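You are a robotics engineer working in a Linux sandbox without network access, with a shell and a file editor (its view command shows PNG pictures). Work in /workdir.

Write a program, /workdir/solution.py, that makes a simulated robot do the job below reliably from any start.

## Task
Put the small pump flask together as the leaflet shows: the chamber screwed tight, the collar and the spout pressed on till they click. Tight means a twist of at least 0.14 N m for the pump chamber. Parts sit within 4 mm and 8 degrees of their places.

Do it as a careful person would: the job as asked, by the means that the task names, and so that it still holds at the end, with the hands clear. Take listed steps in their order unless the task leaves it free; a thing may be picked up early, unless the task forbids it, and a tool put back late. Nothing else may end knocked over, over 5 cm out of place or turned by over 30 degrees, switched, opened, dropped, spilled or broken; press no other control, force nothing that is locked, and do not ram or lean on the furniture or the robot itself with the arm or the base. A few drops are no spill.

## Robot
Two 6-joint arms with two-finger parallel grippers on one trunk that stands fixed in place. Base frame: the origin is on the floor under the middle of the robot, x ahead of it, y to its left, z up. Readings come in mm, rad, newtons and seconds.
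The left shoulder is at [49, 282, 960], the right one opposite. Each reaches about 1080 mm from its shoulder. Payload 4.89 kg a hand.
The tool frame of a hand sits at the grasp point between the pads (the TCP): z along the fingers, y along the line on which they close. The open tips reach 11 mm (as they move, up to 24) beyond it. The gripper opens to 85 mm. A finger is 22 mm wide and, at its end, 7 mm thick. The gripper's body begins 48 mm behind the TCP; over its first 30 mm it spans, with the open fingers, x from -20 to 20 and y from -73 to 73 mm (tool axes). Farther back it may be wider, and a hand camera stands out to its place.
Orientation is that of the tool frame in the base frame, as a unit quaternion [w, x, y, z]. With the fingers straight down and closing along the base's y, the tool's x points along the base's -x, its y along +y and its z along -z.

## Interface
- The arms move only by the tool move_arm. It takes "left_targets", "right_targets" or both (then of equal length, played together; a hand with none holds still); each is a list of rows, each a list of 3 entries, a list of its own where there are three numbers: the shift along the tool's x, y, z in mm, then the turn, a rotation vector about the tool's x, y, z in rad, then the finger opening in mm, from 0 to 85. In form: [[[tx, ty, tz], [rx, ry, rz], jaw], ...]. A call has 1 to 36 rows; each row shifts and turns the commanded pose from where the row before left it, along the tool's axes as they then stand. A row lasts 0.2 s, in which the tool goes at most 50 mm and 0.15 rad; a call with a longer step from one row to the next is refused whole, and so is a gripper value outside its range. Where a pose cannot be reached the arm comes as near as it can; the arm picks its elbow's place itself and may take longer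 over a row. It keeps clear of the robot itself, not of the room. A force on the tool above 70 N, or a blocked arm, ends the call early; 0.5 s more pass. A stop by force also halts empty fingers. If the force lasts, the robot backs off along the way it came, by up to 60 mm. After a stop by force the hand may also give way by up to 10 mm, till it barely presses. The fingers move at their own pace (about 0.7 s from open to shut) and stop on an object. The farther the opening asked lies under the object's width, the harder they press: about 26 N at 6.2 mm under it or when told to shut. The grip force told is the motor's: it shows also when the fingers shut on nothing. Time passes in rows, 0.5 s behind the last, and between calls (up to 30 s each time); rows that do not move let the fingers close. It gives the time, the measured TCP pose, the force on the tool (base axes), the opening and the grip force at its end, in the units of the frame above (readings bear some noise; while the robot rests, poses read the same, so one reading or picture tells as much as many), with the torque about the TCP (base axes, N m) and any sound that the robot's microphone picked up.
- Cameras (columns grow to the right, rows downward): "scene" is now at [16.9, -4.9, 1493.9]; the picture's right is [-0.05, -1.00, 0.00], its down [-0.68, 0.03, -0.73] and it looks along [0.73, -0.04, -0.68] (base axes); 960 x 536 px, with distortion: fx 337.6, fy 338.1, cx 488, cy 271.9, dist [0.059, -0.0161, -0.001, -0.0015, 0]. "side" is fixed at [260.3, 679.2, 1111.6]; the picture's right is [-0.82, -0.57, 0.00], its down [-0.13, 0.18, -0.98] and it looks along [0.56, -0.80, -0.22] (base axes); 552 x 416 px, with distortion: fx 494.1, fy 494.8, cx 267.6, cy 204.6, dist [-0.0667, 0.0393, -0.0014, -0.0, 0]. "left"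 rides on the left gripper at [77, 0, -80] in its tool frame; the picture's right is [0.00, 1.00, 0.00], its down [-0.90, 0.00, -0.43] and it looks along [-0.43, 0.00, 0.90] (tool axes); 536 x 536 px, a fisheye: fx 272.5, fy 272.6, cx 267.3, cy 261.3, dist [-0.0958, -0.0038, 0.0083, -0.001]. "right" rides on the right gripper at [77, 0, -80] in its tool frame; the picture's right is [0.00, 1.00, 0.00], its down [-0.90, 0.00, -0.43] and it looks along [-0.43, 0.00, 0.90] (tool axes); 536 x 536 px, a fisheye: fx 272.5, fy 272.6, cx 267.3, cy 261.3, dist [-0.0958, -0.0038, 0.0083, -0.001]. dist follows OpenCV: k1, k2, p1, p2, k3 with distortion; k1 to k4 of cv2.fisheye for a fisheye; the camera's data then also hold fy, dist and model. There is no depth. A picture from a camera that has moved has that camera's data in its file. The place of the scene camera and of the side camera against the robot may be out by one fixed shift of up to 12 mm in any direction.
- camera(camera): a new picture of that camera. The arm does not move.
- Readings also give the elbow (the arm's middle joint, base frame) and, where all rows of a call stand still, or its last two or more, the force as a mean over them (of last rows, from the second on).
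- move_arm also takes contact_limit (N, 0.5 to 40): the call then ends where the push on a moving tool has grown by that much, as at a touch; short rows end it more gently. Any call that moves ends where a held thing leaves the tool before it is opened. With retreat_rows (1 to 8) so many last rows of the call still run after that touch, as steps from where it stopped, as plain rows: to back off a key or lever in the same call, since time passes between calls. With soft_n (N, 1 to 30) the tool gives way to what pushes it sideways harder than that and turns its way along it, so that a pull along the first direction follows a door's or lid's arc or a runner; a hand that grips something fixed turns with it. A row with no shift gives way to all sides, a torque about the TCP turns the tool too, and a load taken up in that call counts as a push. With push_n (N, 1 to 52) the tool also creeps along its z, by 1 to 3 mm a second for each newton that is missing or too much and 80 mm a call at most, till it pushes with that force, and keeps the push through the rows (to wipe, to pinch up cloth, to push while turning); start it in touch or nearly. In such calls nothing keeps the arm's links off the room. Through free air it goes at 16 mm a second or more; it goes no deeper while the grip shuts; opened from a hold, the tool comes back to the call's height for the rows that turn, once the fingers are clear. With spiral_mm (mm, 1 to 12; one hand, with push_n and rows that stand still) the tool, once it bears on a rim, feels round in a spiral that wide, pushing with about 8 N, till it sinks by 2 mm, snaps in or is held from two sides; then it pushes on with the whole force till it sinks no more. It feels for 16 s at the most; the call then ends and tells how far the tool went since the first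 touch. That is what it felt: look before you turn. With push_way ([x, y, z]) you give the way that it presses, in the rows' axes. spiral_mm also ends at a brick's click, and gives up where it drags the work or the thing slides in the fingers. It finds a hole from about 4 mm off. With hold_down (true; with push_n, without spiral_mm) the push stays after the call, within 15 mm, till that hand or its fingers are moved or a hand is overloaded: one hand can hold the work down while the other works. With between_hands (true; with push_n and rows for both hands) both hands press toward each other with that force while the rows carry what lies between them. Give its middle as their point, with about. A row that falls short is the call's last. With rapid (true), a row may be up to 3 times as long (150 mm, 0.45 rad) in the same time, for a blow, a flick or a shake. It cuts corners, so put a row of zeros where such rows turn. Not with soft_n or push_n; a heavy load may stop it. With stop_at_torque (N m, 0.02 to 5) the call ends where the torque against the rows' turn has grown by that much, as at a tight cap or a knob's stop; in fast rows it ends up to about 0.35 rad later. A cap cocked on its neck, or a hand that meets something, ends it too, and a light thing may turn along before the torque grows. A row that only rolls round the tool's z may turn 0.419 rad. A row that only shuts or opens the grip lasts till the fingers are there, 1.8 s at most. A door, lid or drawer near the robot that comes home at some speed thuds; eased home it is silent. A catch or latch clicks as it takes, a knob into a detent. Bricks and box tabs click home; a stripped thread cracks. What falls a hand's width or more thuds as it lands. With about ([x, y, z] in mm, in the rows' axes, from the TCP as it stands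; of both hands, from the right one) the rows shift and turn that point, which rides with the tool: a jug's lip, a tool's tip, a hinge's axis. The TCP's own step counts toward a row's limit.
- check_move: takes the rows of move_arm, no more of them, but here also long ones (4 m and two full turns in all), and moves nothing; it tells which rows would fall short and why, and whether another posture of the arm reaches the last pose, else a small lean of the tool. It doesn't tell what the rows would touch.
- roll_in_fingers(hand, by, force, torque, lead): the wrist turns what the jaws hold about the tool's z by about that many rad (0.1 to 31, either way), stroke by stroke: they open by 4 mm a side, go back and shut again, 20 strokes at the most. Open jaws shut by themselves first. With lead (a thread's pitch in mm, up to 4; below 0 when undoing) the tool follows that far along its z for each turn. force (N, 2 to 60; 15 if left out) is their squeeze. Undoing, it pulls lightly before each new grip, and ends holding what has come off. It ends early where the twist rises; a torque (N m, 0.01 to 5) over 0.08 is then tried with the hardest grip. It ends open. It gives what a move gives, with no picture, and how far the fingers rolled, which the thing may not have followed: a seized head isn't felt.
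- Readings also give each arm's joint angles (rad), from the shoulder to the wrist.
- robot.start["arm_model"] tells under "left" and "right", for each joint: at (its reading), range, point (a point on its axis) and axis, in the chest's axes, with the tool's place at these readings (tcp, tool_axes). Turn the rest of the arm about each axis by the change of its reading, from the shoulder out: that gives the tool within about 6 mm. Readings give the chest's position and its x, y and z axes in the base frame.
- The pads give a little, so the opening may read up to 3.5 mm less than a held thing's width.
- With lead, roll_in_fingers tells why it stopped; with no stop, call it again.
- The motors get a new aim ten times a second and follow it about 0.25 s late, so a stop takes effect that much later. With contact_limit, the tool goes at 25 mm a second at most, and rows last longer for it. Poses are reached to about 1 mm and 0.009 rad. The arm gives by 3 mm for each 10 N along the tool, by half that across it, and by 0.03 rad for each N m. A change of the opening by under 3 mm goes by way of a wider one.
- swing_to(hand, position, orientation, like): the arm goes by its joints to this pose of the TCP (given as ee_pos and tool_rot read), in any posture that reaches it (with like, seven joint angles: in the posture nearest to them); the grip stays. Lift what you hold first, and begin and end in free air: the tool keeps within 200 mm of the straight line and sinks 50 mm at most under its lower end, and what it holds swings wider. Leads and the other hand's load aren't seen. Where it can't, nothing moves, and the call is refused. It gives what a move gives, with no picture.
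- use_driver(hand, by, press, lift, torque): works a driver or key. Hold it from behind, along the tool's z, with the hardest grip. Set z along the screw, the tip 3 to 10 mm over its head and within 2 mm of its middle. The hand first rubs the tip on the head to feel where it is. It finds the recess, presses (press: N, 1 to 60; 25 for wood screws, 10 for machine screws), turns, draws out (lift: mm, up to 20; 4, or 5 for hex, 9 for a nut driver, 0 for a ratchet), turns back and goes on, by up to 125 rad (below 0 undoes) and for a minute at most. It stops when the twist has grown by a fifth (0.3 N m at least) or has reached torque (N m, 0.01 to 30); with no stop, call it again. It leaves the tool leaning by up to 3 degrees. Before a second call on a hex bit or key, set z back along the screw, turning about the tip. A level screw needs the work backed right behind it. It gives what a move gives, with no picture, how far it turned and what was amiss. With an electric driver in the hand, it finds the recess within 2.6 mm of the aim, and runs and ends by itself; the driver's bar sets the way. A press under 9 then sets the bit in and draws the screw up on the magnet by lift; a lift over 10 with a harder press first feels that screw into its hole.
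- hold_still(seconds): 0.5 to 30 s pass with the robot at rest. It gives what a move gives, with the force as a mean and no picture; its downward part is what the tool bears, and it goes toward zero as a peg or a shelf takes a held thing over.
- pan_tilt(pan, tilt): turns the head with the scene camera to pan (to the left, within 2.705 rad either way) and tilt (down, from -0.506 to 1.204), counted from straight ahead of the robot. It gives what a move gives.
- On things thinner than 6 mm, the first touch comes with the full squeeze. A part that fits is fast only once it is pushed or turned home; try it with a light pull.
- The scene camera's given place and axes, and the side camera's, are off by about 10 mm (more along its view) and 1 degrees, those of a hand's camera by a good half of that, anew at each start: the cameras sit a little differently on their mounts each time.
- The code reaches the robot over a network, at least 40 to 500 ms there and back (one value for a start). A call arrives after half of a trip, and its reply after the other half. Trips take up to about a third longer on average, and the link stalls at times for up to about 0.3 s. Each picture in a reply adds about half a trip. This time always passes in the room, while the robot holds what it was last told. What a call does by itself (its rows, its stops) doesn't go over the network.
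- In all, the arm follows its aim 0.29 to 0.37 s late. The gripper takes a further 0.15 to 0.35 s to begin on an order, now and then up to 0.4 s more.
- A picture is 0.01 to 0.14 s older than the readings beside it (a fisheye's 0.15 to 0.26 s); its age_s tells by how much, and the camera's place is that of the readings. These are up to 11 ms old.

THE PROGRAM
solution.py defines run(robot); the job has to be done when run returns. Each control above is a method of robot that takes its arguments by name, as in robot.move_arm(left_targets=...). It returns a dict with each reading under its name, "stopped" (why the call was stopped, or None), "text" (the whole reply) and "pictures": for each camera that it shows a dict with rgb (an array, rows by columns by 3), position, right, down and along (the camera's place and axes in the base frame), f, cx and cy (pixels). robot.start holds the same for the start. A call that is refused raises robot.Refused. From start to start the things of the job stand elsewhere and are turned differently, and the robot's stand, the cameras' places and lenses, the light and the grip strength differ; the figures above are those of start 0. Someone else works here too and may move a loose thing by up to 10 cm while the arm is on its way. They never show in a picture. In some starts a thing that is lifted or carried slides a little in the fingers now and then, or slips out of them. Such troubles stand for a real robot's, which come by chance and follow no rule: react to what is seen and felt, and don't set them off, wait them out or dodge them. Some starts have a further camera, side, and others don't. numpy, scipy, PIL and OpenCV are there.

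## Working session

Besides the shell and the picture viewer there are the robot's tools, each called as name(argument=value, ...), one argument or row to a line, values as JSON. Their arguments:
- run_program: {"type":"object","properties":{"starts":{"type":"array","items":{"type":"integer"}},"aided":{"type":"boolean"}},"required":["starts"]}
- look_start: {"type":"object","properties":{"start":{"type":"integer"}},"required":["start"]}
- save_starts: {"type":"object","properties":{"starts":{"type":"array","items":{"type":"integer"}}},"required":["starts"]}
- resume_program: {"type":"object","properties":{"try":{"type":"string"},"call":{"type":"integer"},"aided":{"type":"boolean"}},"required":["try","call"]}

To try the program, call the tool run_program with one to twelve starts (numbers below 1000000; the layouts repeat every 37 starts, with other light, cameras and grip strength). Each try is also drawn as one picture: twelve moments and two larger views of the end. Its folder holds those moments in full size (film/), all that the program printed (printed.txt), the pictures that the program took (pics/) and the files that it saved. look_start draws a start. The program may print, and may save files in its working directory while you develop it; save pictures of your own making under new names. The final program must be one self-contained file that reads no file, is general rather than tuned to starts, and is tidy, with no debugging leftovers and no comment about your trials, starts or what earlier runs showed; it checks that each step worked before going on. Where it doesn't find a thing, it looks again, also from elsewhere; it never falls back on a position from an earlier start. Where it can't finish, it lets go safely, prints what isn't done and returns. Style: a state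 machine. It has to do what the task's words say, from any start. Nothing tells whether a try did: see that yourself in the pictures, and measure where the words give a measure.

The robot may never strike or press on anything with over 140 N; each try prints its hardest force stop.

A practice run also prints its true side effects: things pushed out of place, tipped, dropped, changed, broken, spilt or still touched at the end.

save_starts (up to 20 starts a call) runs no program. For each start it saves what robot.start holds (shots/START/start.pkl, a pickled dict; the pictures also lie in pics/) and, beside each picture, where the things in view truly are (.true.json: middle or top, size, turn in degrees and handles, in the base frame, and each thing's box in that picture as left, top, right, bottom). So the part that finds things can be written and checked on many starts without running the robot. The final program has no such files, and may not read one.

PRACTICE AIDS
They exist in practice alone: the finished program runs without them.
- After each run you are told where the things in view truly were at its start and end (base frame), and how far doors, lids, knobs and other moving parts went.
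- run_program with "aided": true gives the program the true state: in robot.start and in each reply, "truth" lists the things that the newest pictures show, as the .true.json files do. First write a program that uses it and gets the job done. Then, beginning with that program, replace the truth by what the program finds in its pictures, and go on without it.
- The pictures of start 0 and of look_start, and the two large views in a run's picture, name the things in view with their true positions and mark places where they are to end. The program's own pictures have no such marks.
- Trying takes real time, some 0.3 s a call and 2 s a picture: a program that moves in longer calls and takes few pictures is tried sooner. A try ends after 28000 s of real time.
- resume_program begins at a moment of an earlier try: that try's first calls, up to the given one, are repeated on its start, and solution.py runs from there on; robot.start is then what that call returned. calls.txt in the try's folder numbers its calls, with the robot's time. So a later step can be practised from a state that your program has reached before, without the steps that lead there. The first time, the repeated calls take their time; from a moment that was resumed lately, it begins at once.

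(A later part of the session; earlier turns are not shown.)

run_program(
  starts=[111,112,113,114,115,116,117,118,119,120,39,44],
  aided=true,
)

```text
start 111: the program ran to its end; ended at 932 s after 392 calls; force stops 0; side effects: none; picture: runs/027_start111/film.png
truly, at the start (base frame, mm): small pump flask middle [844.0, -4.0, 817.0], turned -101.0 degrees; neck gasket middle [710.0, 123.0, 747.0], turned -116.0 degrees; short siphon middle [855.0, 241.0, 827.0], turned -97.0 degrees; air valve middle [774.0, 205.0, 756.0], turned -95.0 degrees; pump spring middle [679.0, -138.0, 757.0], turned -105.0 degrees; pump bellows middle [796.0, -146.0, 760.0], turned -105.0 degrees; red plunger middle [719.0, -222.0, 752.0], turned -112.0 degrees; pump chamber middle [866.0, 147.0, 764.0], turned -83.0 degrees; top collar middle [906.0, -231.0, 751.0], turned -118.0 degrees; flask spout middle [716.0, -47.0, 751.0], turned -168.0 degrees; wooden valve holder middle [774.0, 205.0, 748.0], turned -95.0 degrees
truly, at the end (base frame, mm): small pump flask middle [844.0, -4.0, 817.0], turned -103.0 degrees; neck gasket middle [848.0, 15.0, 891.0], turned -114.0 degrees; short siphon middle [848.0, 15.0, 843.0], turned -51.0 degrees; air valve middle [848.0, 15.0, 916.0], turned -55.0 degrees; pump spring middle [849.0, 15.0, 924.0], turned -133.0 degrees; pump bellows middle [847.0, 15.0, 926.0], turned -96.0 degrees; red plunger middle [847.0, 15.0, 954.0], turned -100.0 degrees; pump chamber middle [848.0, 14.0, 907.0], turned 104.0 degrees; top collar middle [848.0, 14.0, 943.0], turned -102.0 degrees; flask spout middle [786.0, 28.0, 891.0], turned -103.0 degrees; new seal middle [780.0, 440.0, 744.0], turned 180.0 degrees;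 wooden valve holder middle [774.0, 205.0, 748.0], turned -95.0 degrees; black thumb nut middle [745.0, 530.0, 747.0], turned 180.0 degrees; wooden siphon holder middle [856.0, 240.0, 770.0], turned -97.0 degrees
The flask is together.

start 112: the program ran to its end; ended at 1125 s after 465 calls; force stops 0; side effects: none; picture: runs/027_start112/film.png
truly, at the start (base frame, mm): small pump flask middle [873.0, -5.0, 817.0], turned -99.0 degrees; neck gasket middle [745.0, 95.0, 747.0], turned -123.0 degrees; short siphon middle [867.0, 223.0, 827.0], turned -84.0 degrees; air valve middle [693.0, 185.0, 756.0], turned -84.0 degrees; pump spring middle [712.0, -88.0, 757.0], turned -61.0 degrees; pump bellows middle [807.0, -150.0, 760.0], turned -89.0 degrees; red plunger middle [736.0, -224.0, 752.0], turned -88.0 degrees; pump chamber middle [832.0, 137.0, 764.0], turned -93.0 degrees; top collar middle [897.0, -198.0, 751.0], turned -54.0 degrees; flask spout middle [703.0, 9.0, 751.0], turned -151.0 degrees; wooden valve holder middle [693.0, 185.0, 748.0], turned -84.0 degrees; new seal middle [780.0, 440.0, 744.0], turned 180.0 degrees; wooden siphon holder middle [867.0, 223.0, 770.0], turned -84.0 degrees; black thumb nut middle [745.0, 530.0, 747.0], turned 180.0 degrees
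truly, at the end (base frame, mm): small pump flask middle [867.0, -5.0, 817.0], turned -110.0 degrees; neck gasket middle [874.0, 13.0, 891.0], turned -134.0 degrees; short siphon middle [874.0, 13.0, 843.0], turned -110.0 degrees; air valve middle [874.0, 13.0, 916.0], turned -90.0 degrees; pump spring middle [874.0, 11.0, 924.0], turned -58.0 degrees; pump bellows middle [873.0, 12.0, 926.0], turned -72.0 degrees; red plunger middle [873.0, 12.0, 954.0], turned 73.0 degrees; pump chamber middle [873.0, 12.0, 907.0], turned 74.0 degrees; top collar middle [873.0, 12.0, 943.0], turned -41.0 degrees; flask spout middle [813.0, 34.0, 891.0], turned -110.0 degrees; wooden valve holder middle [693.0, 185.0, 748.0], turned -84.0 degrees; new seal middle [780.0, 440.0, 744.0], turned 180.0 degrees; black thumb nut middle [745.0, 530.0, 747.0], turned 180.0 degrees; wooden siphon holder middle [867.0, 223.0, 770.0], turned -84.0 degrees
The flask is together.

start 113: the program ran to its end; ended at 694 s after 311 calls; force stops 0; side effects: none; picture: runs/027_start113/film.png
truly, at the start (base frame, mm): small pump flask middle [819.0, -9.0, 817.0], turned -79.0 degrees; neck gasket middle [707.0, 100.0, 747.0], turned -98.0 degrees; short siphon middle [840.0, 269.0, 827.0], turned -88.0 degrees; air valve middle [743.0, 235.0, 756.0], turned -87.0 degrees; pump spring middle [818.0, -229.0, 757.0], turned -72.0 degrees; pump bellows middle [836.0, -156.0, 760.0], turned -100.0 degrees; red plunger middle [729.0, -225.0, 752.0], turned -75.0 degrees; pump chamber middle [851.0, 166.0, 764.0], turned -124.0 degrees; top collar middle [948.0, -175.0, 751.0], turned -94.0 degrees; flask spout middle [707.0, 23.0, 751.0], turned -159.0 degrees; wooden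 valve holder middle [743.0, 235.0, 748.0], turned -87.0 degrees; wooden siphon holder middle [840.0, 269.0, 770.0], turned -88.0 degrees
truly, at the end (base frame, mm): small pump flask middle [816.0, -12.0, 817.0], turned -84.0 degrees; neck gasket middle [814.0, 7.0, 891.0], turned -70.0 degrees; short siphon middle [814.0, 7.0, 843.0], turned -107.0 degrees; air valve middle [814.0, 7.0, 916.0], turned -96.0 degrees; pump spring middle [814.0, 7.0, 924.0], turned -51.0 degrees; pump bellows middle [813.0, 7.0, 926.0], turned -91.0 degrees; red plunger middle [814.0, 7.0, 954.0], turned -59.0 degrees; pump chamber middle [814.0, 6.0, 907.0], turned 39.0 degrees; top collar middle [814.0, 6.0, 943.0], turned -78.0 degrees; flask spout middle [750.0, 1.0, 891.0], turned -87.0 degrees; wooden valve holder middle [743.0, 235.0, 748.0], turned -87.0 degrees; new seal middle [780.0, 440.0, 744.0], turned 180.0 degrees; wooden siphon holder middle [840.0, 269.0, 770.0], turned -88.0 degrees; black thumb nut middle [745.0, 530.0, 747.0], turned 180.0 degrees
The flask is together.

start 114: the program ran to its end; ended at 1095 s after 469 calls; force stops 0; side effects: none; picture: runs/027_start114/film.png
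truly, at the start (base frame, mm): small pump flask middle [815.0, -12.0, 817.0], turned -97.0 degrees; neck gasket middle [764.0, 109.0, 747.0], turned -89.0 degrees; short siphon middle [875.0, 263.0, 827.0], turned -65.0 degrees; air valve middle [749.0, 207.0, 756.0], turned -106.0 degrees; pump spring middle [695.0, -94.0, 757.0], turned -60.0 degrees; pump bellows middle [854.0, -132.0, 760.0], turned -93.0 degrees; red plunger middle [700.0, -227.0, 752.0], turned -92.0 degrees; pump chamber middle [904.0, 154.0, 764.0], turned -76.0 degrees; top collar middle [875.0, -208.0, 751.0], turned -92.0 degrees; flask spout middle [698.0, 5.0, 751.0], turned -153.0 degrees; wooden valve holder middle [749.0, 207.0, 748.0], turned -106.0 degrees
truly, at the end (base frame, mm): small pump flask middle [814.0, -7.0, 817.0], turned -107.0 degrees; neck gasket middle [819.0, 11.0, 891.0], turned -104.0 degrees; short siphon middle [819.0, 11.0, 843.0], turned -91.0 degrees; air valve middle [836.0, 20.0, 913.0], turned -165.0 degrees; pump spring middle [818.0, 12.0, 924.0], turned -29.0 degrees; pump bellows middle [858.0, -134.0, 760.0], turned -93.0 degrees; red plunger middle [700.0, -227.0, 752.0], turned -92.0 degrees; pump chamber middle [819.0, 11.0, 907.0], turned 71.0 degrees; top collar middle [875.0, -208.0, 751.0], turned -92.0 degrees; flask spout middle [698.0, 5.0, 751.0], turned -153.0 degrees; wooden valve holder middle [749.0, 207.0, 748.0], turned -106.0 degrees; new seal middle [780.0, 440.0, 744.0], turned 180.0 degrees; black thumb nut middle [745.0, 530.0, 747.0], turned 180.0 degrees; wooden siphon holder middle [875.0, 263.0, 770.0], turned -65.0 degrees
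Not fitted: bellows, plunger, collar, spout

start 115: the program ran to its end; ended at 815 s after 373 calls; force stops 0; side effects: none; picture: runs/027_start115/film.png
truly, at the start (base frame, mm): small pump flask middle [869.0, -2.0, 817.0], turned -88.0 degrees; neck gasket middle [743.0, 56.0, 747.0], turned -75.0 degrees; short siphon middle [840.0, 228.0, 827.0], turned -82.0 degrees; air valve middle [728.0, 245.0, 756.0], turned -100.0 degrees; pump spring middle [743.0, -125.0, 757.0], turned -60.0 degrees; pump bellows middle [811.0, -139.0, 760.0], turned -81.0 degrees; red plunger middle [705.0, -206.0, 752.0], turned -125.0 degrees; pump chamber middle [871.0, 130.0, 764.0], turned -112.0 degrees; top collar middle [920.0, -199.0, 751.0], turned -108.0 degrees; flask spout middle [695.0, -25.0, 751.0], turned -172.0 degrees; wooden valve holder middle [728.0, 245.0, 748.0], turned -100.0 degrees
truly, at the end (base frame, mm): small pump flask middle [865.0, 0.0, 817.0], turned -99.0 degrees; neck gasket middle [868.0, 18.0, 891.0], turned -83.0 degrees; short siphon middle [867.0, 18.0, 843.0], turned -108.0 degrees; air valve middle [867.0, 17.0, 916.0], turned -107.0 degrees; pump spring middle [868.0, 16.0, 924.0], turned -39.0 degrees; pump bellows middle [868.0, 18.0, 926.0], turned -74.0 degrees; red plunger middle [868.0, 18.0, 954.0], turned -115.0 degrees; pump chamber middle [868.0, 18.0, 907.0], turned 80.0 degrees; top collar middle [868.0, 18.0, 943.0], turned -96.0 degrees; flask spout middle [805.0, 28.0, 891.0], turned -99.0 degrees; wooden valve holder middle [728.0, 245.0, 748.0], turned -100.0 degrees; new seal middle [780.0, 440.0, 744.0], turned 180.0 degrees; black thumb nut middle [745.0, 530.0, 747.0],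 turned -180.0 degrees; wooden siphon holder middle [840.0, 228.0, 770.0], turned -82.0 degrees
The flask is together.

start 116: the program ran to its end; ended at 858 s after 380 calls; force stops 0; side effects: none; picture: runs/027_start116/film.png
truly, at the start (base frame, mm): small pump flask middle [813.0, -14.0, 817.0], turned -92.0 degrees; neck gasket middle [706.0, 122.0, 747.0], turned -76.0 degrees; short siphon middle [868.0, 229.0, 827.0], turned -122.0 degrees; air valve middle [708.0, 228.0, 756.0], turned -120.0 degrees; pump spring middle [710.0, -126.0, 757.0], turned -99.0 degrees; pump bellows middle [811.0, -168.0, 760.0], turned -59.0 degrees; red plunger middle [702.0, -211.0, 752.0], turned -79.0 degrees; pump chamber middle [866.0, 120.0, 764.0], turned -100.0 degrees; top collar middle [916.0, -196.0, 751.0], turned -81.0 degrees; flask spout middle [692.0, 34.0, 751.0], turned -174.0 degrees; wooden valve holder middle [708.0, 228.0, 748.0], turned -120.0 degrees; wooden siphon holder middle [868.0, 229.0, 770.0], turned -122.0 degrees; new seal middle [780.0, 440.0, 744.0], turned 180.0 degrees
truly, at the end (base frame, mm): small pump flask middle [802.0, -10.0, 817.0], turned -119.0 degrees; neck gasket middle [811.0, 6.0, 891.0], turned -108.0 degrees; short siphon middle [811.0, 6.0, 843.0], turned -162.0 degrees; air valve middle [810.0, 6.0, 916.0], turned -133.0 degrees; pump spring middle [812.0, 6.0, 924.0], turned -95.0 degrees; pump bellows middle [812.0, 6.0, 926.0], turned -50.0 degrees; red plunger middle [812.0, 6.0, 954.0], turned -68.0 degrees; pump chamber middle [811.0, 6.0, 907.0], turned 90.0 degrees; top collar middle [811.0, 6.0, 943.0], turned -67.0 degrees; flask spout middle [755.0, 37.0, 891.0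], turned -117.0 degrees; wooden valve holder middle [709.0, 228.0, 748.0], turned -121.0 degrees; new seal middle [780.0, 440.0, 744.0], turned 180.0 degrees; black thumb nut middle [745.0, 530.0, 747.0], turned 180.0 degrees; wooden siphon holder middle [868.0, 229.0, 770.0], turned -122.0 degrees
The flask is together.

start 117: the program ran to its end; ended at 663 s after 314 calls; force stops 0; side effects: none; picture: runs/027_start117/film.png
truly, at the start (base frame, mm): small pump flask middle [868.0, 3.0, 817.0], turned -85.0 degrees; neck gasket middle [744.0, 107.0, 747.0], turned -66.0 degrees; short siphon middle [878.0, 261.0, 827.0], turned -105.0 degrees; air valve middle [782.0, 201.0, 756.0], turned -111.0 degrees; pump spring middle [695.0, -156.0, 757.0], turned -80.0 degrees; pump bellows middle [809.0, -141.0, 760.0], turned -82.0 degrees; red plunger middle [736.0, -242.0, 752.0], turned -106.0 degrees; pump chamber middle [873.0, 164.0, 764.0], turned -110.0 degrees; top collar middle [907.0, -133.0, 751.0], turned -86.0 degrees; flask spout middle [717.0, -43.0, 751.0], turned -141.0 degrees; wooden valve holder middle [782.0, 201.0, 748.0], turned -111.0 degrees; wooden siphon holder middle [878.0, 262.0, 770.0], turned -105.0 degrees; new seal middle [780.0, 440.0, 744.0], turned 180.0 degrees
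truly, at the end (base frame, mm): small pump flask middle [864.0, -1.0, 817.0], turned -107.0 degrees; neck gasket middle [870.0, 18.0, 891.0], turned -89.0 degrees; short siphon middle [870.0, 17.0, 843.0], turned -146.0 degrees; air valve middle [870.0, 17.0, 916.0], turned -121.0 degrees; pump spring middle [870.0, 18.0, 924.0], turned -74.0 degrees; pump bellows middle [869.0, 17.0, 926.0], turned -73.0 degrees; red plunger middle [869.0, 17.0, 954.0], turned -99.0 degrees; pump chamber middle [869.0, 17.0, 907.0], turned 39.0 degrees; top collar middle [869.0, 17.0, 943.0], turned -106.0 degrees; flask spout middle [809.0, 36.0, 891.0], turned -107.0 degrees; new seal middle [780.0, 440.0, 744.0], turned 180.0 degrees; wooden valve holder middle [782.0, 202.0, 748.0], turned -111.0 degrees; black thumb nut middle [745.0, 530.0, 747.0], turned -180.0 degrees; wooden siphon holder middle [878.0, 262.0, 770.0], turned -105.0 degrees
The flask is together.

start 118: the program ran to its end; ended at 610 s after 305 calls; force stops 0; side effects: none; picture: runs/027_start118/film.png
truly, at the start (base frame, mm): small pump flask middle [899.0, -6.0, 817.0], turned -101.0 degrees; neck gasket middle [718.0, 8.0, 747.0], turned -108.0 degrees; short siphon middle [895.0, 232.0, 827.0], turned -102.0 degrees; air valve middle [712.0, 250.0, 756.0], turned -102.0 degrees; pump spring middle [729.0, -109.0, 757.0], turned -97.0 degrees; pump bellows middle [847.0, -149.0, 760.0], turned -73.0 degrees; red plunger middle [769.0, -209.0, 752.0], turned -71.0 degrees; pump chamber middle [899.0, 130.0, 764.0], turned -84.0 degrees; top collar middle [938.0, -197.0, 751.0], turned -85.0 degrees; flask spout middle [782.0, -12.0, 751.0], turned -168.0 degrees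; wooden valve holder middle [712.0, 250.0, 748.0], turned -102.0 degrees
truly, at the end (base frame, mm): small pump flask middle [900.0, -5.0, 817.0], turned -109.0 degrees; neck gasket middle [907.0, 13.0, 891.0], turned -108.0 degrees; short siphon middle [907.0, 13.0, 843.0], turned -122.0 degrees; air valve middle [907.0, 13.0, 916.0], turned -111.0 degrees; pump spring middle [908.0, 13.0, 924.0], turned -94.0 degrees; pump bellows middle [907.0, 12.0, 926.0], turned -63.0 degrees; red plunger middle [906.0, 12.0, 954.0], turned -59.0 degrees; pump chamber middle [906.0, 12.0, 907.0], turned 96.0 degrees; top collar middle [906.0, 12.0, 943.0], turned -71.0 degrees; flask spout middle [846.0, 34.0, 891.0], turned -112.0 degrees; wooden valve holder middle [713.0, 250.0, 748.0], turned -102.0 degrees; new seal middle [780.0, 440.0, 744.0], turned 180.0 degrees; black thumb nut middle [745.0, 530.0, 747.0], turned 180.0 degrees; wooden siphon holder middle [895.0, 232.0, 770.0], turned -102.0 degrees
The flask is together.

start 119: the program ran to its end; ended at 815 s after 335 calls; force stops 0; side effects: none; picture: runs/027_start119/film.png
truly, at the start (base frame, mm): small pump flask middle [860.0, -2.0, 817.0], turned -80.0 degrees; neck gasket middle [707.0, 95.0, 747.0], turned -101.0 degrees; short siphon middle [886.0, 278.0, 827.0], turned -108.0 degrees; air valve middle [736.0, 220.0, 756.0], turned -76.0 degrees; pump spring middle [746.0, -53.0, 757.0], turned -90.0 degrees; pump bellows middle [826.0, -153.0, 760.0], turned -80.0 degrees; red plunger middle [736.0, -214.0, 752.0], turned -119.0 degrees; pump chamber middle [862.0, 141.0, 764.0], turned -116.0 degrees; top collar middle [923.0, -173.0, 751.0], turned -104.0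 degrees; flask spout middle [694.0, -65.0, 751.0], turned 172.0 degrees
truly, at the end (base frame, mm): small pump flask middle [861.0, 0.0, 817.0], turned -82.0 degrees; neck gasket middle [858.0, 18.0, 891.0], turned -106.0 degrees; short siphon middle [858.0, 18.0, 843.0], turned -131.0 degrees; air valve middle [858.0, 19.0, 916.0], turned -75.0 degrees; pump spring middle [858.0, 18.0, 924.0], turned -78.0 degrees; pump bellows middle [858.0, 18.0, 926.0], turned -74.0 degrees; red plunger middle [858.0, 18.0, 954.0], turned -107.0 degrees; pump chamber middle [858.0, 18.0, 907.0], turned 72.0 degrees; top collar middle [858.0, 18.0, 943.0], turned -92.0 degrees; flask spout middle [795.0, 10.0, 891.0], turned -85.0 degrees; wooden valve holder middle [736.0, 220.0, 748.0], turned -76.0 degrees; new seal middle [780.0, 440.0, 744.0], turned 180.0 degrees; black thumb nut middle [745.0, 530.0, 747.0], turned 180.0 degrees; wooden siphon holder middle [886.0, 278.0, 770.0], turned -108.0 degrees
The flask is together.

start 120: the program ran to its end; ended at 643 s after 304 calls; force stops 0; side effects: none; picture: runs/027_start120/film.png
truly, at the start (base frame, mm): small pump flask middle [882.0, -6.0, 817.0], turned -94.0 degrees; neck gasket middle [725.0, 75.0, 747.0], turned -109.0 degrees; short siphon middle [832.0, 247.0, 827.0], turned -74.0 degrees; air valve middle [682.0, 199.0, 756.0], turned -88.0 degrees; pump spring middle [729.0, -106.0, 757.0], turned -107.0 degrees; pump bellows middle [788.0, -128.0, 760.0], turned -99.0 degrees; red plunger middle [749.0, -212.0, 752.0], turned -81.0 degrees; pump chamber middle [818.0, 130.0, 764.0], turned -95.0 degrees; top collar middle [918.0, -193.0, 751.0], turned -122.0 degrees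; flask spout middle [717.0, -28.0, 751.0], turned -153.0 degrees; wooden valve holder middle [682.0, 199.0, 748.0], turned -88.0 degrees; wooden siphon holder middle [832.0, 247.0, 770.0], turned -74.0 degrees
truly, at the end (base frame, mm): small pump flask middle [881.0, -6.0, 817.0], turned -95.0 degrees; neck gasket middle [883.0, 12.0, 891.0], turned -108.0 degrees; short siphon middle [883.0, 13.0, 843.0], turned -90.0 degrees; air valve middle [883.0, 13.0, 916.0], turned -96.0 degrees; pump spring middle [883.0, 13.0, 924.0], turned -88.0 degrees; pump bellows middle [883.0, 12.0, 926.0], turned -94.0 degrees; red plunger middle [883.0, 13.0, 954.0], turned -69.0 degrees; pump chamber middle [883.0, 12.0, 907.0], turned 78.0 degrees; top collar middle [883.0, 12.0, 943.0], turned -109.0 degrees; flask spout middle [819.0, 19.0, 891.0], turned -97.0 degrees; wooden valve holder middle [683.0, 201.0, 748.0], turned -88.0 degrees; new seal middle [780.0, 440.0, 744.0], turned 180.0 degrees; wooden siphon holder middle [832.0, 247.0, 770.0], turned -74.0 degrees; black thumb nut middle [745.0, 530.0, 747.0], turned 180.0 degrees
The flask is together.

start 39: the program ran to its end; ended at 1007 s after 391 calls; force stops 0; side effects: none; picture: runs/027_start39/film.png
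truly, at the start (base frame, mm): small pump flask middle [819.0, -9.0, 817.0], turned -79.0 degrees; neck gasket middle [707.0, 100.0, 747.0], turned -98.0 degrees; short siphon middle [840.0, 269.0, 827.0], turned -88.0 degrees; air valve middle [743.0, 235.0, 756.0], turned -87.0 degrees; pump spring middle [818.0, -229.0, 757.0], turned -72.0 degrees; pump bellows middle [836.0, -156.0, 760.0], turned -100.0 degrees; red plunger middle [729.0, -225.0, 752.0], turned -75.0 degrees; pump chamber middle [851.0, 166.0, 764.0], turned -124.0 degrees; top collar middle [948.0, -175.0, 751.0], turned -94.0 degrees; flask spout middle [707.0, 23.0, 751.0], turned -159.0 degrees
truly, at the end (base frame, mm): small pump flask middle [817.0, -12.0, 817.0], turned -78.0 degrees; neck gasket middle [813.0, 6.0, 891.0], turned -73.0 degrees; short siphon middle [813.0, 7.0, 843.0], turned -102.0 degrees; air valve middle [812.0, 7.0, 916.0], turned -101.0 degrees; pump spring middle [814.0, 7.0, 924.0], turned 80.0 degrees; pump bellows middle [813.0, 6.0, 926.0], turned -91.0 degrees; red plunger middle [814.0, 6.0, 954.0], turned -61.0 degrees; pump chamber middle [813.0, 6.0, 907.0], turned 46.0 degrees; top collar middle [813.0, 6.0, 943.0], turned -95.0 degrees; flask spout middle [751.0, -7.0, 891.0], turned -78.0 degrees; wooden valve holder middle [743.0, 235.0, 748.0], turned -87.0 degrees; new seal middle [780.0, 440.0, 744.0], turned 180.0 degrees; wooden siphon holder middle [840.0, 269.0, 770.0], turned -88.0 degrees; black thumb nut middle [745.0, 530.0, 747.0], turned 180.0 degrees
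The flask is together.

start 44: the program ran to its end; ended at 744 s after 358 calls; force stops 0; side effects: none; picture: runs/027_start44/film.png
truly, at the start (base frame, mm): small pump flask middle [899.0, -6.0, 817.0], turned -101.0 degrees; neck gasket middle [718.0, 8.0, 747.0], turned -108.0 degrees; short siphon middle [895.0, 232.0, 827.0], turned -102.0 degrees; air valve middle [712.0, 250.0, 756.0], turned -102.0 degrees; pump spring middle [729.0, -109.0, 757.0], turned -97.0 degrees; pump bellows middle [847.0, -149.0, 760.0], turned -73.0 degrees; red plunger middle [769.0, -209.0, 752.0], turned -71.0 degrees; pump chamber middle [899.0, 130.0, 764.0], turned -84.0 degrees; top collar middle [938.0, -197.0, 751.0], turned -85.0 degrees; flask spout middle [782.0, -12.0, 751.0], turned -168.0 degrees; wooden valve holder middle [712.0, 250.0, 748.0], turned -102.0 degrees
truly, at the end (base frame, mm): small pump flask middle [894.0, -6.0, 817.0], turned -117.0 degrees; neck gasket middle [902.0, 10.0, 891.0], turned -120.0 degrees; short siphon middle [902.0, 10.0, 843.0], turned -126.0 degrees; air valve middle [903.0, 10.0, 916.0], turned -115.0 degrees; pump spring middle [903.0, 9.0, 924.0], turned -96.0 degrees; pump bellows middle [903.0, 10.0, 926.0], turned -70.0 degrees; red plunger middle [903.0, 11.0, 954.0], turned -63.0 degrees; pump chamber middle [902.0, 11.0, 907.0], turned 88.0 degrees; top collar middle [902.0, 11.0, 943.0], turned -76.0 degrees; flask spout middle [845.0, 38.0, 891.0], turned -113.0 degrees; wooden valve holder middle [712.0, 251.0, 748.0], turned -102.0 degrees; new seal middle [780.0, 440.0, 744.0], turned 180.0 degrees; black thumb nut middle [745.0, 530.0, 747.0], turned 180.0 degrees;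 wooden siphon holder middle [895.0, 232.0, 770.0], turned -102.0 degrees
The flask is together.
```

```bash
cd /workdir; ls; ls runs | tail -30; cat runs/027_start114/log.txt | head -200
```

```text
__pycache__
build.sh
dev
falls.sh
pics
res.sh
runs
shots
solution.py
src
src_v17
src_v19
src_v21
src_v23
src_v27
start0
v
022_start39
022_start41
022_start43
022_start44
022_start45
022_start46
022_start48
022_start50
022_start52
022_start53
022_start54
022_start56
023_start87
023_start93
024_start80
024_start93
025_start80
026_start80
027_start111
027_start112
027_start113
027_start114
027_start115
027_start116
027_start117
027_start118
027_start119
027_start120
027_start39
027_start44
== survey gasket @0
  #1 [2] l 8r  [600.0, 328.0, 1059.0] y0 p10 F [0.5 0.3 0.4] Tz -0.02 w 85.3  
  #2 [5] r 9r  [740.1, -234.6, 1049.6] y0 p0 F [ 0.3  0.3 -0.3] Tz 0.0 w 85.1  
  #3 pic 001_gasket_survey
  #4 [8] r 11r  [810.0, -170.1, 960.8] y-60 p5 F [ 0.5 -0.2 -0.1] Tz -0.03 w 85.1  
  #5 pic 002_gasket_survey
  #6 [12] r 15r  [800.4, -145.5, 959.8] y20 p20 F [ 0.1 -0.1 -0.2] Tz -0.01 w 85.1  
  #7 pic 003_gasket_survey
  #8 [16] r 14r  [810.7, -105.7, 960.8] y90 p5 F [-0.1 -0.   0.1] Tz -0.01 w 85.1  
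  #9 pic 004_gasket_survey
  #10 [20] r 15r  [598.5, -329.2, 1058.4] y-0 p10 F [-0.4 -0.4  0.3] Tz 0.0 w 85.1  
  #11 [22] l 8r  [737.5, 236.2, 1050.5] y-0 p0 F [ 0.2 -0.4  0.3] Tz 0.0 w 85.3  
  #12 pic 005_gasket_survey
  #13 [25] l 11r  [812.6, 172.2, 960.6] y60 p5 F [ 0.4 -0.1 -0.1] Tz -0.02 w 85.3  
  #14 pic 006_gasket_survey
  #15 [29] l 15r  [799.8, 144.4, 960.0] y-20 p20 F [0.  0.3 0.1] Tz 0.05 w 85.3  
  #16 pic 007_gasket_survey
  #17 [33] l 14r  [809.6, 104.8, 960.5] y-90 p5 F [-0.2 -0.1 -0.4] Tz -0.01 w 85.3  
  #18 pic 008_gasket_survey
     seek flask 0.41 [817.2   6.1 740. ] y174 
     seek plunger 0.77 [ 700.3 -227.9  740. ] y0 
     seek gasket 0.63 [764.4 109.  740. ] y-0 
     seek valve 0.46 [748.5 207.3 747. ] y0 
     seek chamber 0.42 [904.3 153.6 740. ] y0 
     seek collar 0.37 [ 874.5 -207.6  740. ] y0 
     seek bellows 0.43 [ 853.7 -131.8  740. ] y0 
     seek flask 0.42 [816.9   6.3 740. ] y174 
     seek plunger 0.79 [ 699.9 -227.8  740. ] y-0 
     seek valve 0.46 [749.  207.5 747. ] y0 
     seek bellows 0.43 [ 853.7 -131.8  740. ] y-0 
     seek chamber 0.46 [904.3 152.9 740. ] y0 
     seek collar 0.38 [ 874.3 -207.8  740. ] y0 
     seek gasket 0.63 [764.2 109.3 740. ] y-0 
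     seek siphon 0.61 [875.9 262.8 754. ] y0 
     seek spout 0.42 [706.8 -12.1 740. ] y116 
     seek spring 0.33 [694.9 -95.  740. ] y0 
   -> flask err [-0.3 -0.1  0. ] y1 plunger err [-0.1 -0.8  0. ] valve err [-0.   0.5  0. ] bellows err [-0.3  0.2  0. ] chamber err [ 0.3 -1.1  0. ] collar err [-0.7  0.2  0. ] gasket err [0.2 0.3 0. ] siphon err [ 0.9 -0.2  0. ] spout err [-0.5  1.1  0. ] y-1 spring err [-0.1 -1.   0. ] cpu 18
   mounts [-3.3 -1.1  1.   0.8 -0.3 -0.2] [ 2.6 -1.   1.8 -0.2  0.6  0.2]
== approach gasket @18
   plan left [758.9 111.6 768.6] y-24 p20 cost 34
  #20 [54] l 13r  [759.4, 111.8, 959.6] y-24 p20 F [0.2 0.  0. ] Tz 0.0 w 62.2  
  #21 pic 009_gasket_approach
     seek gasket 0.75 [764.3 109.2 740. ] y-0 
   -> flask err [-0.3 -0.1  0. ] y1 gasket err [0.3 0.2 0. ] cpu 0
== descend gasket @21
  #22 [61] l 30r contact [758.7, 111.6, 822.9] y-24 p20 F [0.3 0.  0.1] Tz -0.01 w 62.2  
  #23 pic 010_gasket_descend
     seek gasket 0.67 [764.4 109.5 740. ] y-0 
   -> flask err [-0.3 -0.1  0. ] y1 gasket err [0.4 0.5 0. ] cpu 0
== grasp gasket @23
  #24 [63] l 7r contact [759.0, 112.5, 798.2] y-24 p20 F [-0.1 -0.2  0.2] Tz 0.02 w 62.2  
  #25 [66] l 12r contact [758.1, 111.6, 768.5] y-24 p20 F [ 0.1 -0.1  0.1] Tz 0.03 w 62.2  
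  #26 [68] l 3r  [758.1, 111.6, 768.5] y-24 p20 F [ 0.1 -0.1  0.1] Tz 0.03 w 47.2  
  #27 pic 011_gasket_grasp
  #28 [70] l 7r  [759.4, 111.7, 783.2] y-24 p20 F [-0.  -0.2  0. ] Tz 0.01 w 47.2  
  #29 [72] l 5r  [758.5, 110.7, 828.8] y-24 p20 F [ 0.3 -0.4 -0.8] Tz 0.04 w 47.2  
   -> flask err [-0.3 -0.1  0. ] y1 gasket err [0.8 0.1 0.3] tilt 1 cpu 0
== carry gasket @29
  #31 [74] l 7r  [759.4, 113.2, 964.5] y-24 p20 F [-0.4  0.4  0.1] Tz 0.01 w 47.2  
  #32 [76] l 6r  [810.2, 8.9, 963.8] y-29 p20 F [ 0.6 -0.7 -0.3] Tz 0.01 w 47.2  
  #33 pic 012_gasket_carry
     seek flask 0.42 [817.1   6.8 740. ] y172 
   -> flask err [-0.2  0.4  0. ] y-1 gasket err [ 0.6 -0.3  0.5] tilt 1 cpu 0
== aim gasket @33
  #34 [78] l 3r  [811.6, 9.0, 964.8] y-29 p19 F [ 0.1  0.  -0.2] Tz 0.03 w 47.2  
  #35 [81] l 10r contact [811.4, 9.0, 927.5] y-29 p20 F [ 0.6 -0.2  0.2] Tz -0.04 w 47.2  
  #36 [82] l 3r contact [811.3, 9.7, 928.3] y-29 p19 F [0.  0.1 0.2] Tz 0.0 w 47.2  
  #37 pic 013_gasket_aim
     seek flask 0.43 [816.8   6.7 740. ] y172 
  #38 [84] l 5r contact [811.1, 9.7, 926.5] y-29 p19 F [-0.   0.2 -0.1] Tz -0.02 w 47.2  
   -> flask err [-0.5  0.3  0. ] y-1 gasket err [ 0.  -0.2  1.1] tilt 1 cpu 0
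== insert gasket @38
  #39 [87] l 20r contact [810.8, 10.0, 919.8] y-29 p19 F [ 0.9 -1.1  0.3] Tz 0.01 w 47.2 the force on the tool changed by as much 
  #40 [88] l 3r push_wa,push_n [810.6, 9.8, 917.0] y-29 p19 F [ 0.9 -0.6  0.4] Tz -0.02 w 47.2  
== release gasket @40
  #41 [90] l 3r  [810.9, 10.9, 917.1] y-29 p19 F [ 0.1 -0.1  0.2] Tz 0.0 w 56.4  
  #42 [93] l 9r  [810.5, 9.9, 967.4] y-29 p19 F [ 0.3  0.2 -0.1] Tz -0.01 w 56.4  
== check gasket @42
  #43 pic 014_gasket_check
     seek flask 0.51 [817.2   6.4 740. ] y172 
     seek gasket 0.75 [817.1   7.1 884. ] y172 
   -> flask err [-0.1 -0.   0. ] y-1 TRUE [ -0.3   0.6 144. ] 0 flask yaw -97.0 cpu 0
== approach siphon @43
   plan left [869.1 264.1 912.9] y-11 p20 cost 37
  #45 [96] l 11r  [870.6, 264.8, 961.1] y-11 p20 F [ 0.2  0.3 -0.2] Tz 0.0 w 30.4  
  #46 pic 015_siphon_approach
     seek siphon 0.67 [875.3 263.6 754. ] y0 
   -> flask err [-0.1 -0.   0. ] y-1 siphon err [0.3 0.6 0. ] cpu 0
== descend siphon @46
  #47 [98] l 4r contact [867.8, 264.4, 967.1] y-11 p20 F [-0.1  0.1 -0.1] Tz 0.05 w 30.4  
  #48 pic 016_siphon_descend
     seek siphon 0.79 [875.2 263.3 754. ] y0 
   -> flask err [-0.1 -0.   0. ] y-1 siphon err [0.2 0.3 0. ] cpu 0
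== grasp siphon @48
  #49 [100] l 7r contact [868.4, 264.8, 943.6] y-11 p20 F [-0.  -0.1  0. ] Tz 0.03 w 30.4  
  #50 [103] l 13r contact [868.0, 264.5, 912.0] y-11 p20 F [ 0.  -0.3 -0.3] Tz -0.02 w 30.4  
  #51 [105] l 3r  [867.8, 264.5, 912.9] y-11 p20 F [-0.   0.2  1.6] Tz -0.03 w 16.1  
  #52 pic 017_siphon_grasp
  #53 [108] l 7r  [867.5, 263.8, 927.5] y-11 p20 F [-0.1 -0.2 -0.6] Tz 0.02 w 16.1  
  #54 [110] l 5r  [868.7, 264.7, 971.4] y-11 p20 F [-0.1 -0.1 -0.5] Tz -0.01 w 16.1  
   -> flask err [-0.1 -0.   0. ] y-1 siphon err [ 0.3 -0.1  0.5] cpu 0
== carry siphon @54
  #56 [112] l 7r  [869.2, 264.5, 1095.8] y-11 p20 F [ 0.2 -0.6 -0.3] Tz 0.0 w 16.1  
  #57 [115] l 11r  [808.3, 9.6, 1094.2] y-28 p20 F [-0.2 -0.5  0.1] Tz 0.02 w 16.1  
  #58 pic 018_siphon_carry
     seek flask 0.54 [816.8   6.7 740. ] y172 
   -> flask err [-0.5  0.3  0. ] y-1 siphon err [-0.3  0.1  0.2] cpu 0
== aim siphon @58
  #59 [116] l 3r  [810.6, 10.9, 1094.4] y-29 p20 F [-0.2  0.2 -0.5] Tz 0.02 w 16.1  
  #60 [124] l 32r contact [810.9, 10.6, 946.8] y-29 p20 F [ 0.2 -0.2 -0.6] Tz 0.02 w 16.1  
  #61 [125] l 3r contact [810.8, 10.7, 947.9] y-29 p21 F [-0.2 -0.2 -0.3] Tz -0.01 w 16.1  
  #62 pic 019_siphon_aim
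     seek flask 0.49 [817.    6.7 740. ] y172 
  #63 [127] l 7r contact [808.5, 11.1, 943.0] y-29 p23 F [ 0.  -0.1 -0.5] Tz -0.01 w 16.1  
   -> flask err [-0.3  0.3  0. ] y-1 siphon err [-1.6  1.3  1.3] tilt 2 cpu 0
== insert siphon @63
  #64 [131] l 20r contact [809.4, 10.6, 928.4] y-29 p22 F [ 0.1 -1.1  0.3] Tz -0.01 w 16.1 the force on the tool changed by as much 
== release siphon @64
  #65 [133] l 3r  [809.3, 10.6, 928.4] y-29 p22 F [0.1 0.1 0.1] Tz 0.03 w 25.1  
  #66 [136] l 9r  [809.1, 10.7, 979.7] y-29 p22 F [0.1 0.1 0.2] Tz -0.02 w 25.1  
== check siphon @66
  #67 pic 020_siphon_check
     seek flask 0.54 [817.1   6.7 740. ] y172 
     seek siphon 0.42 [816.9   6.9 770. ] y172 
   -> flask err [-0.1  0.3  0. ] y-1 TRUE [-0.3  0.6 30. ] 0 flask yaw -97.0 cpu 0
== approach chamber @67
   plan left [899.3 154.5 787.3] y-18 p20 cost 40
  #69 [138] l 8r  [899.0, 154.5, 973.1] y-18 p20 F [ 0.1  0.5 -0.2] Tz -0.01 w 72.9  
  #70 pic 021_chamber_approach
     seek chamber 0.45 [904.3 153.9 740. ] y0 
   -> flask err [-0.1  0.3  0. ] y-1 chamber err [ 0.3 -0.1  0. ] cpu 0
== descend chamber @70
  #71 [145] l 29r contact [899.6, 153.7, 842.4] y-18 p20 F [ 0.  -0.5  0.3] Tz 0.01 w 72.9  
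  #72 pic 022_chamber_descend
     seek chamber 0.57 [904.3 153.7 740. ] y0 
   -> flask err [-0.1  0.3  0. ] y-1 chamber err [ 0.3 -0.3  0. ] cpu 0
== grasp chamber @72
  #73 [147] l 8r contact [899.9, 154.7, 817.2] y-17 p20 F [-0.1  0.1 -0. ] Tz 0.02 w 72.9  
  #74 [151] l 12r contact [899.0, 155.4, 787.2] y-17 p20 F [-0.2 -0.  -0.2] Tz -0.03 w 72.9  
  #75 [153] l 3r  [898.9, 155.3, 787.1] y-17 p20 F [-0.  -0.1 -0. ] Tz 0.03 w 0.1  
   -> flask err [-0.1  0.3  0. ] y-1 cpu 0
NOTE chamber: the fingers did not get hold of it
== recover chamber @75
  #76 [155] l 3r  [898.9, 155.4, 787.1] y-17 p20 F [-0.1 -0.  -0.1] Tz 0.01 w 9.8  
  #77 [158] l 15r contact [898.9, 155.4, 831.4] y-17 p20 F [ 0.4 -0.9 -0.2] Tz -0.01 w 9.8  
== survey chamber @77
  #78 [161] l 8r  [900.2, 156.7, 976.6] y-17 p20 F [0.5 0.9 0.4] Tz 0.01 w 9.8  
  #79 [164] l 14r  [599.6, 330.2, 1058.6] y-0 p10 F [-0.8  0.3 -0.3] Tz -0.02 w 9.8  
  #80 [167] r 8r  [738.2, -235.7, 1048.6] y-0 p0 F [0.4 0.2 0.2] Tz 0.01 w 85.1  
  #81 pic 023_chamber_survey
  #82 [170] r 11r  [810.7, -169.2, 976.6] y-60 p5 F [0.4 0.  0. ] Tz -0.03 w 85.1  
  #83 pic 024_chamber_survey
  #84 [174] r 15r  [800.8, -145.8, 976.2] y20 p20 F [0.1 0.  0. ] Tz 0.0 w 85.1  
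  #85 pic 025_chamber_survey
  #86 [177] r 14r  [810.3, -104.4, 976.1] y-270 p5 F [ 0.1  0.1 -0.1] Tz -0.02 w 85.1  
  #87 pic 026_chamber_survey
  #88 [181] r 15r  [598.0, -327.7, 1059.0] y-0 p10 F [-0.5 -0.3 -0.2] Tz -0.01 w 85.1  
  #89 [184] l 8r  [740.3, 236.7, 1051.6] y0 p0 F [ 0.3 -0.1  0.5] Tz 0.01 w 84.9  
  #90 pic 027_chamber_survey
  #91 [187] l 11r  [809.5, 168.5, 975.1] y60 p5 F [ 0.5 -0.3  0. ] Tz 0.0 w 84.9  
  #92 pic 028_chamber_survey
  #93 [191] l 15r  [800.1, 145.4, 976.2] y-20 p20 F [ 0.2  0.2 -0. ] Tz -0.01 w 84.9  
  #94 pic 029_chamber_survey
  #95 [194] l 14r  [809.3, 105.6, 976.3] y-90 p5 F [-0.1  0.1 -0.1] Tz -0.01 w 84.9  
  #96 pic 030_chamber_survey
     seek flask 0.44 [816.8   6.1 740. ] y174 
     seek plunger 0.77 [ 699.8 -227.8  740. ] y-0 
     seek valve 0.51 [748.7 207.3 747. ] y0 
     seek bellows 0.45 [ 853.7 -131.8  740. ] y0 
     seek collar 0.38 [ 874.1 -207.8  740. ] y0 
     seek spout 0.43 [706.9 -12.3 740. ] y116 
     seek spring 0.32 [694.7 -94.7 740. ] y-0 
     seek chamber 0.42 [839.6 183.6 740. ] y-0 
   -> flask err [-0.4 -0.2  0. ] y1 plunger err [-0.2 -0.8  0. ] valve err [-0.3  0.3  0. ] bellows err [-0.3  0.2  0. ] collar err [-0.9  0.2  0. ] spout err [-0.4  1.   0. ] y-1 spring err [-0.3 -0.7  0. ] chamber err [-0.4 -0.4  0. ] cpu 6
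   mounts [-3.3 -1.1  1.   0.8 -0.3 -0.2] [ 2.6 -1.   1.8 -0.2  0.6  0.2]
== approach chamber @96
   plan left [834.4 183.7 787.3] y-2 p20 cost 39
  #98 [204] l 16r  [835.1, 183.2, 975.9] y-2 p20 F [0.3 0.2 0.2] Tz 0.02 w 71.8  
  #99 pic 031_chamber_approach
     seek chamber 0.46 [839.6 184.4 740. ] y-0 
   -> flask err [-0.4 -0.2  0. ] y1 chamber err [-0.4  0.4  0. ] cpu 0
== descend chamber @99
  #100 [211] l 29r contact [834.5, 183.5, 843.1] y-2 p20 F [ 0.2 -0.2 -0.4] Tz 0.02 w 71.8  
  #101 pic 032_chamber_descend
     seek chamber 0.58 [839.3 184.4 740. ] y-0 
   -> flask err [-0.4 -0.2  0. ] y1 chamber err [-0.7  0.4  0. ] cpu 0
== grasp chamber @101
  #102 [213] l 8r contact [833.6, 184.9, 816.8] y-2 p20 F [ 0.   0.2 -0.1] Tz 0.0 w 71.8  
  #103 [216] l 12r contact [833.9, 185.2, 787.7] y-2 p20 F [ 0.1  0.1 -0.1] Tz 0.02 w 71.8  
  #104 [218] l 3r  [833.9, 185.2, 787.9] y-2 p20 F [0.  0.1 0.2] Tz 0.0 w 57.8  
  #105 pic 033_chamber_grasp
  #106 [221] l 7r  [833.9, 185.1, 801.9] y-2 p20 F [-0.1 -0.1 -0.4] Tz 0.02 w 57.8  
  #107 [222] l 5r  [832.9, 184.1, 847.9] y-2 p20 F [ 0.1  0.7 -0.1] Tz 0.01 w 57.8  
   -> flask err [-0.4 -0.2  0. ] y1 chamber err [-0.5  0.3  0. ] cpu 0
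== carry chamber @107
  #109 [225] l 8r  [833.7, 184.1, 1001.2] y-2 p20 F [-0.1  0.5  0. ] Tz 0.0 w 57.8  
  #110 [227] l 8r  [810.6, 9.2, 996.9] y-29 p20 F [ 0.2 -0.5 -0.2] Tz 0.0 w 57.8  
  #111 pic 034_chamber_carry
     seek flask 0.40 [816.9   6.9 740. ] y172 
   -> flask err [-0.4  0.5  0. ] y-1 chamber err [-0.2  0.9 -0.2] cpu 0
```

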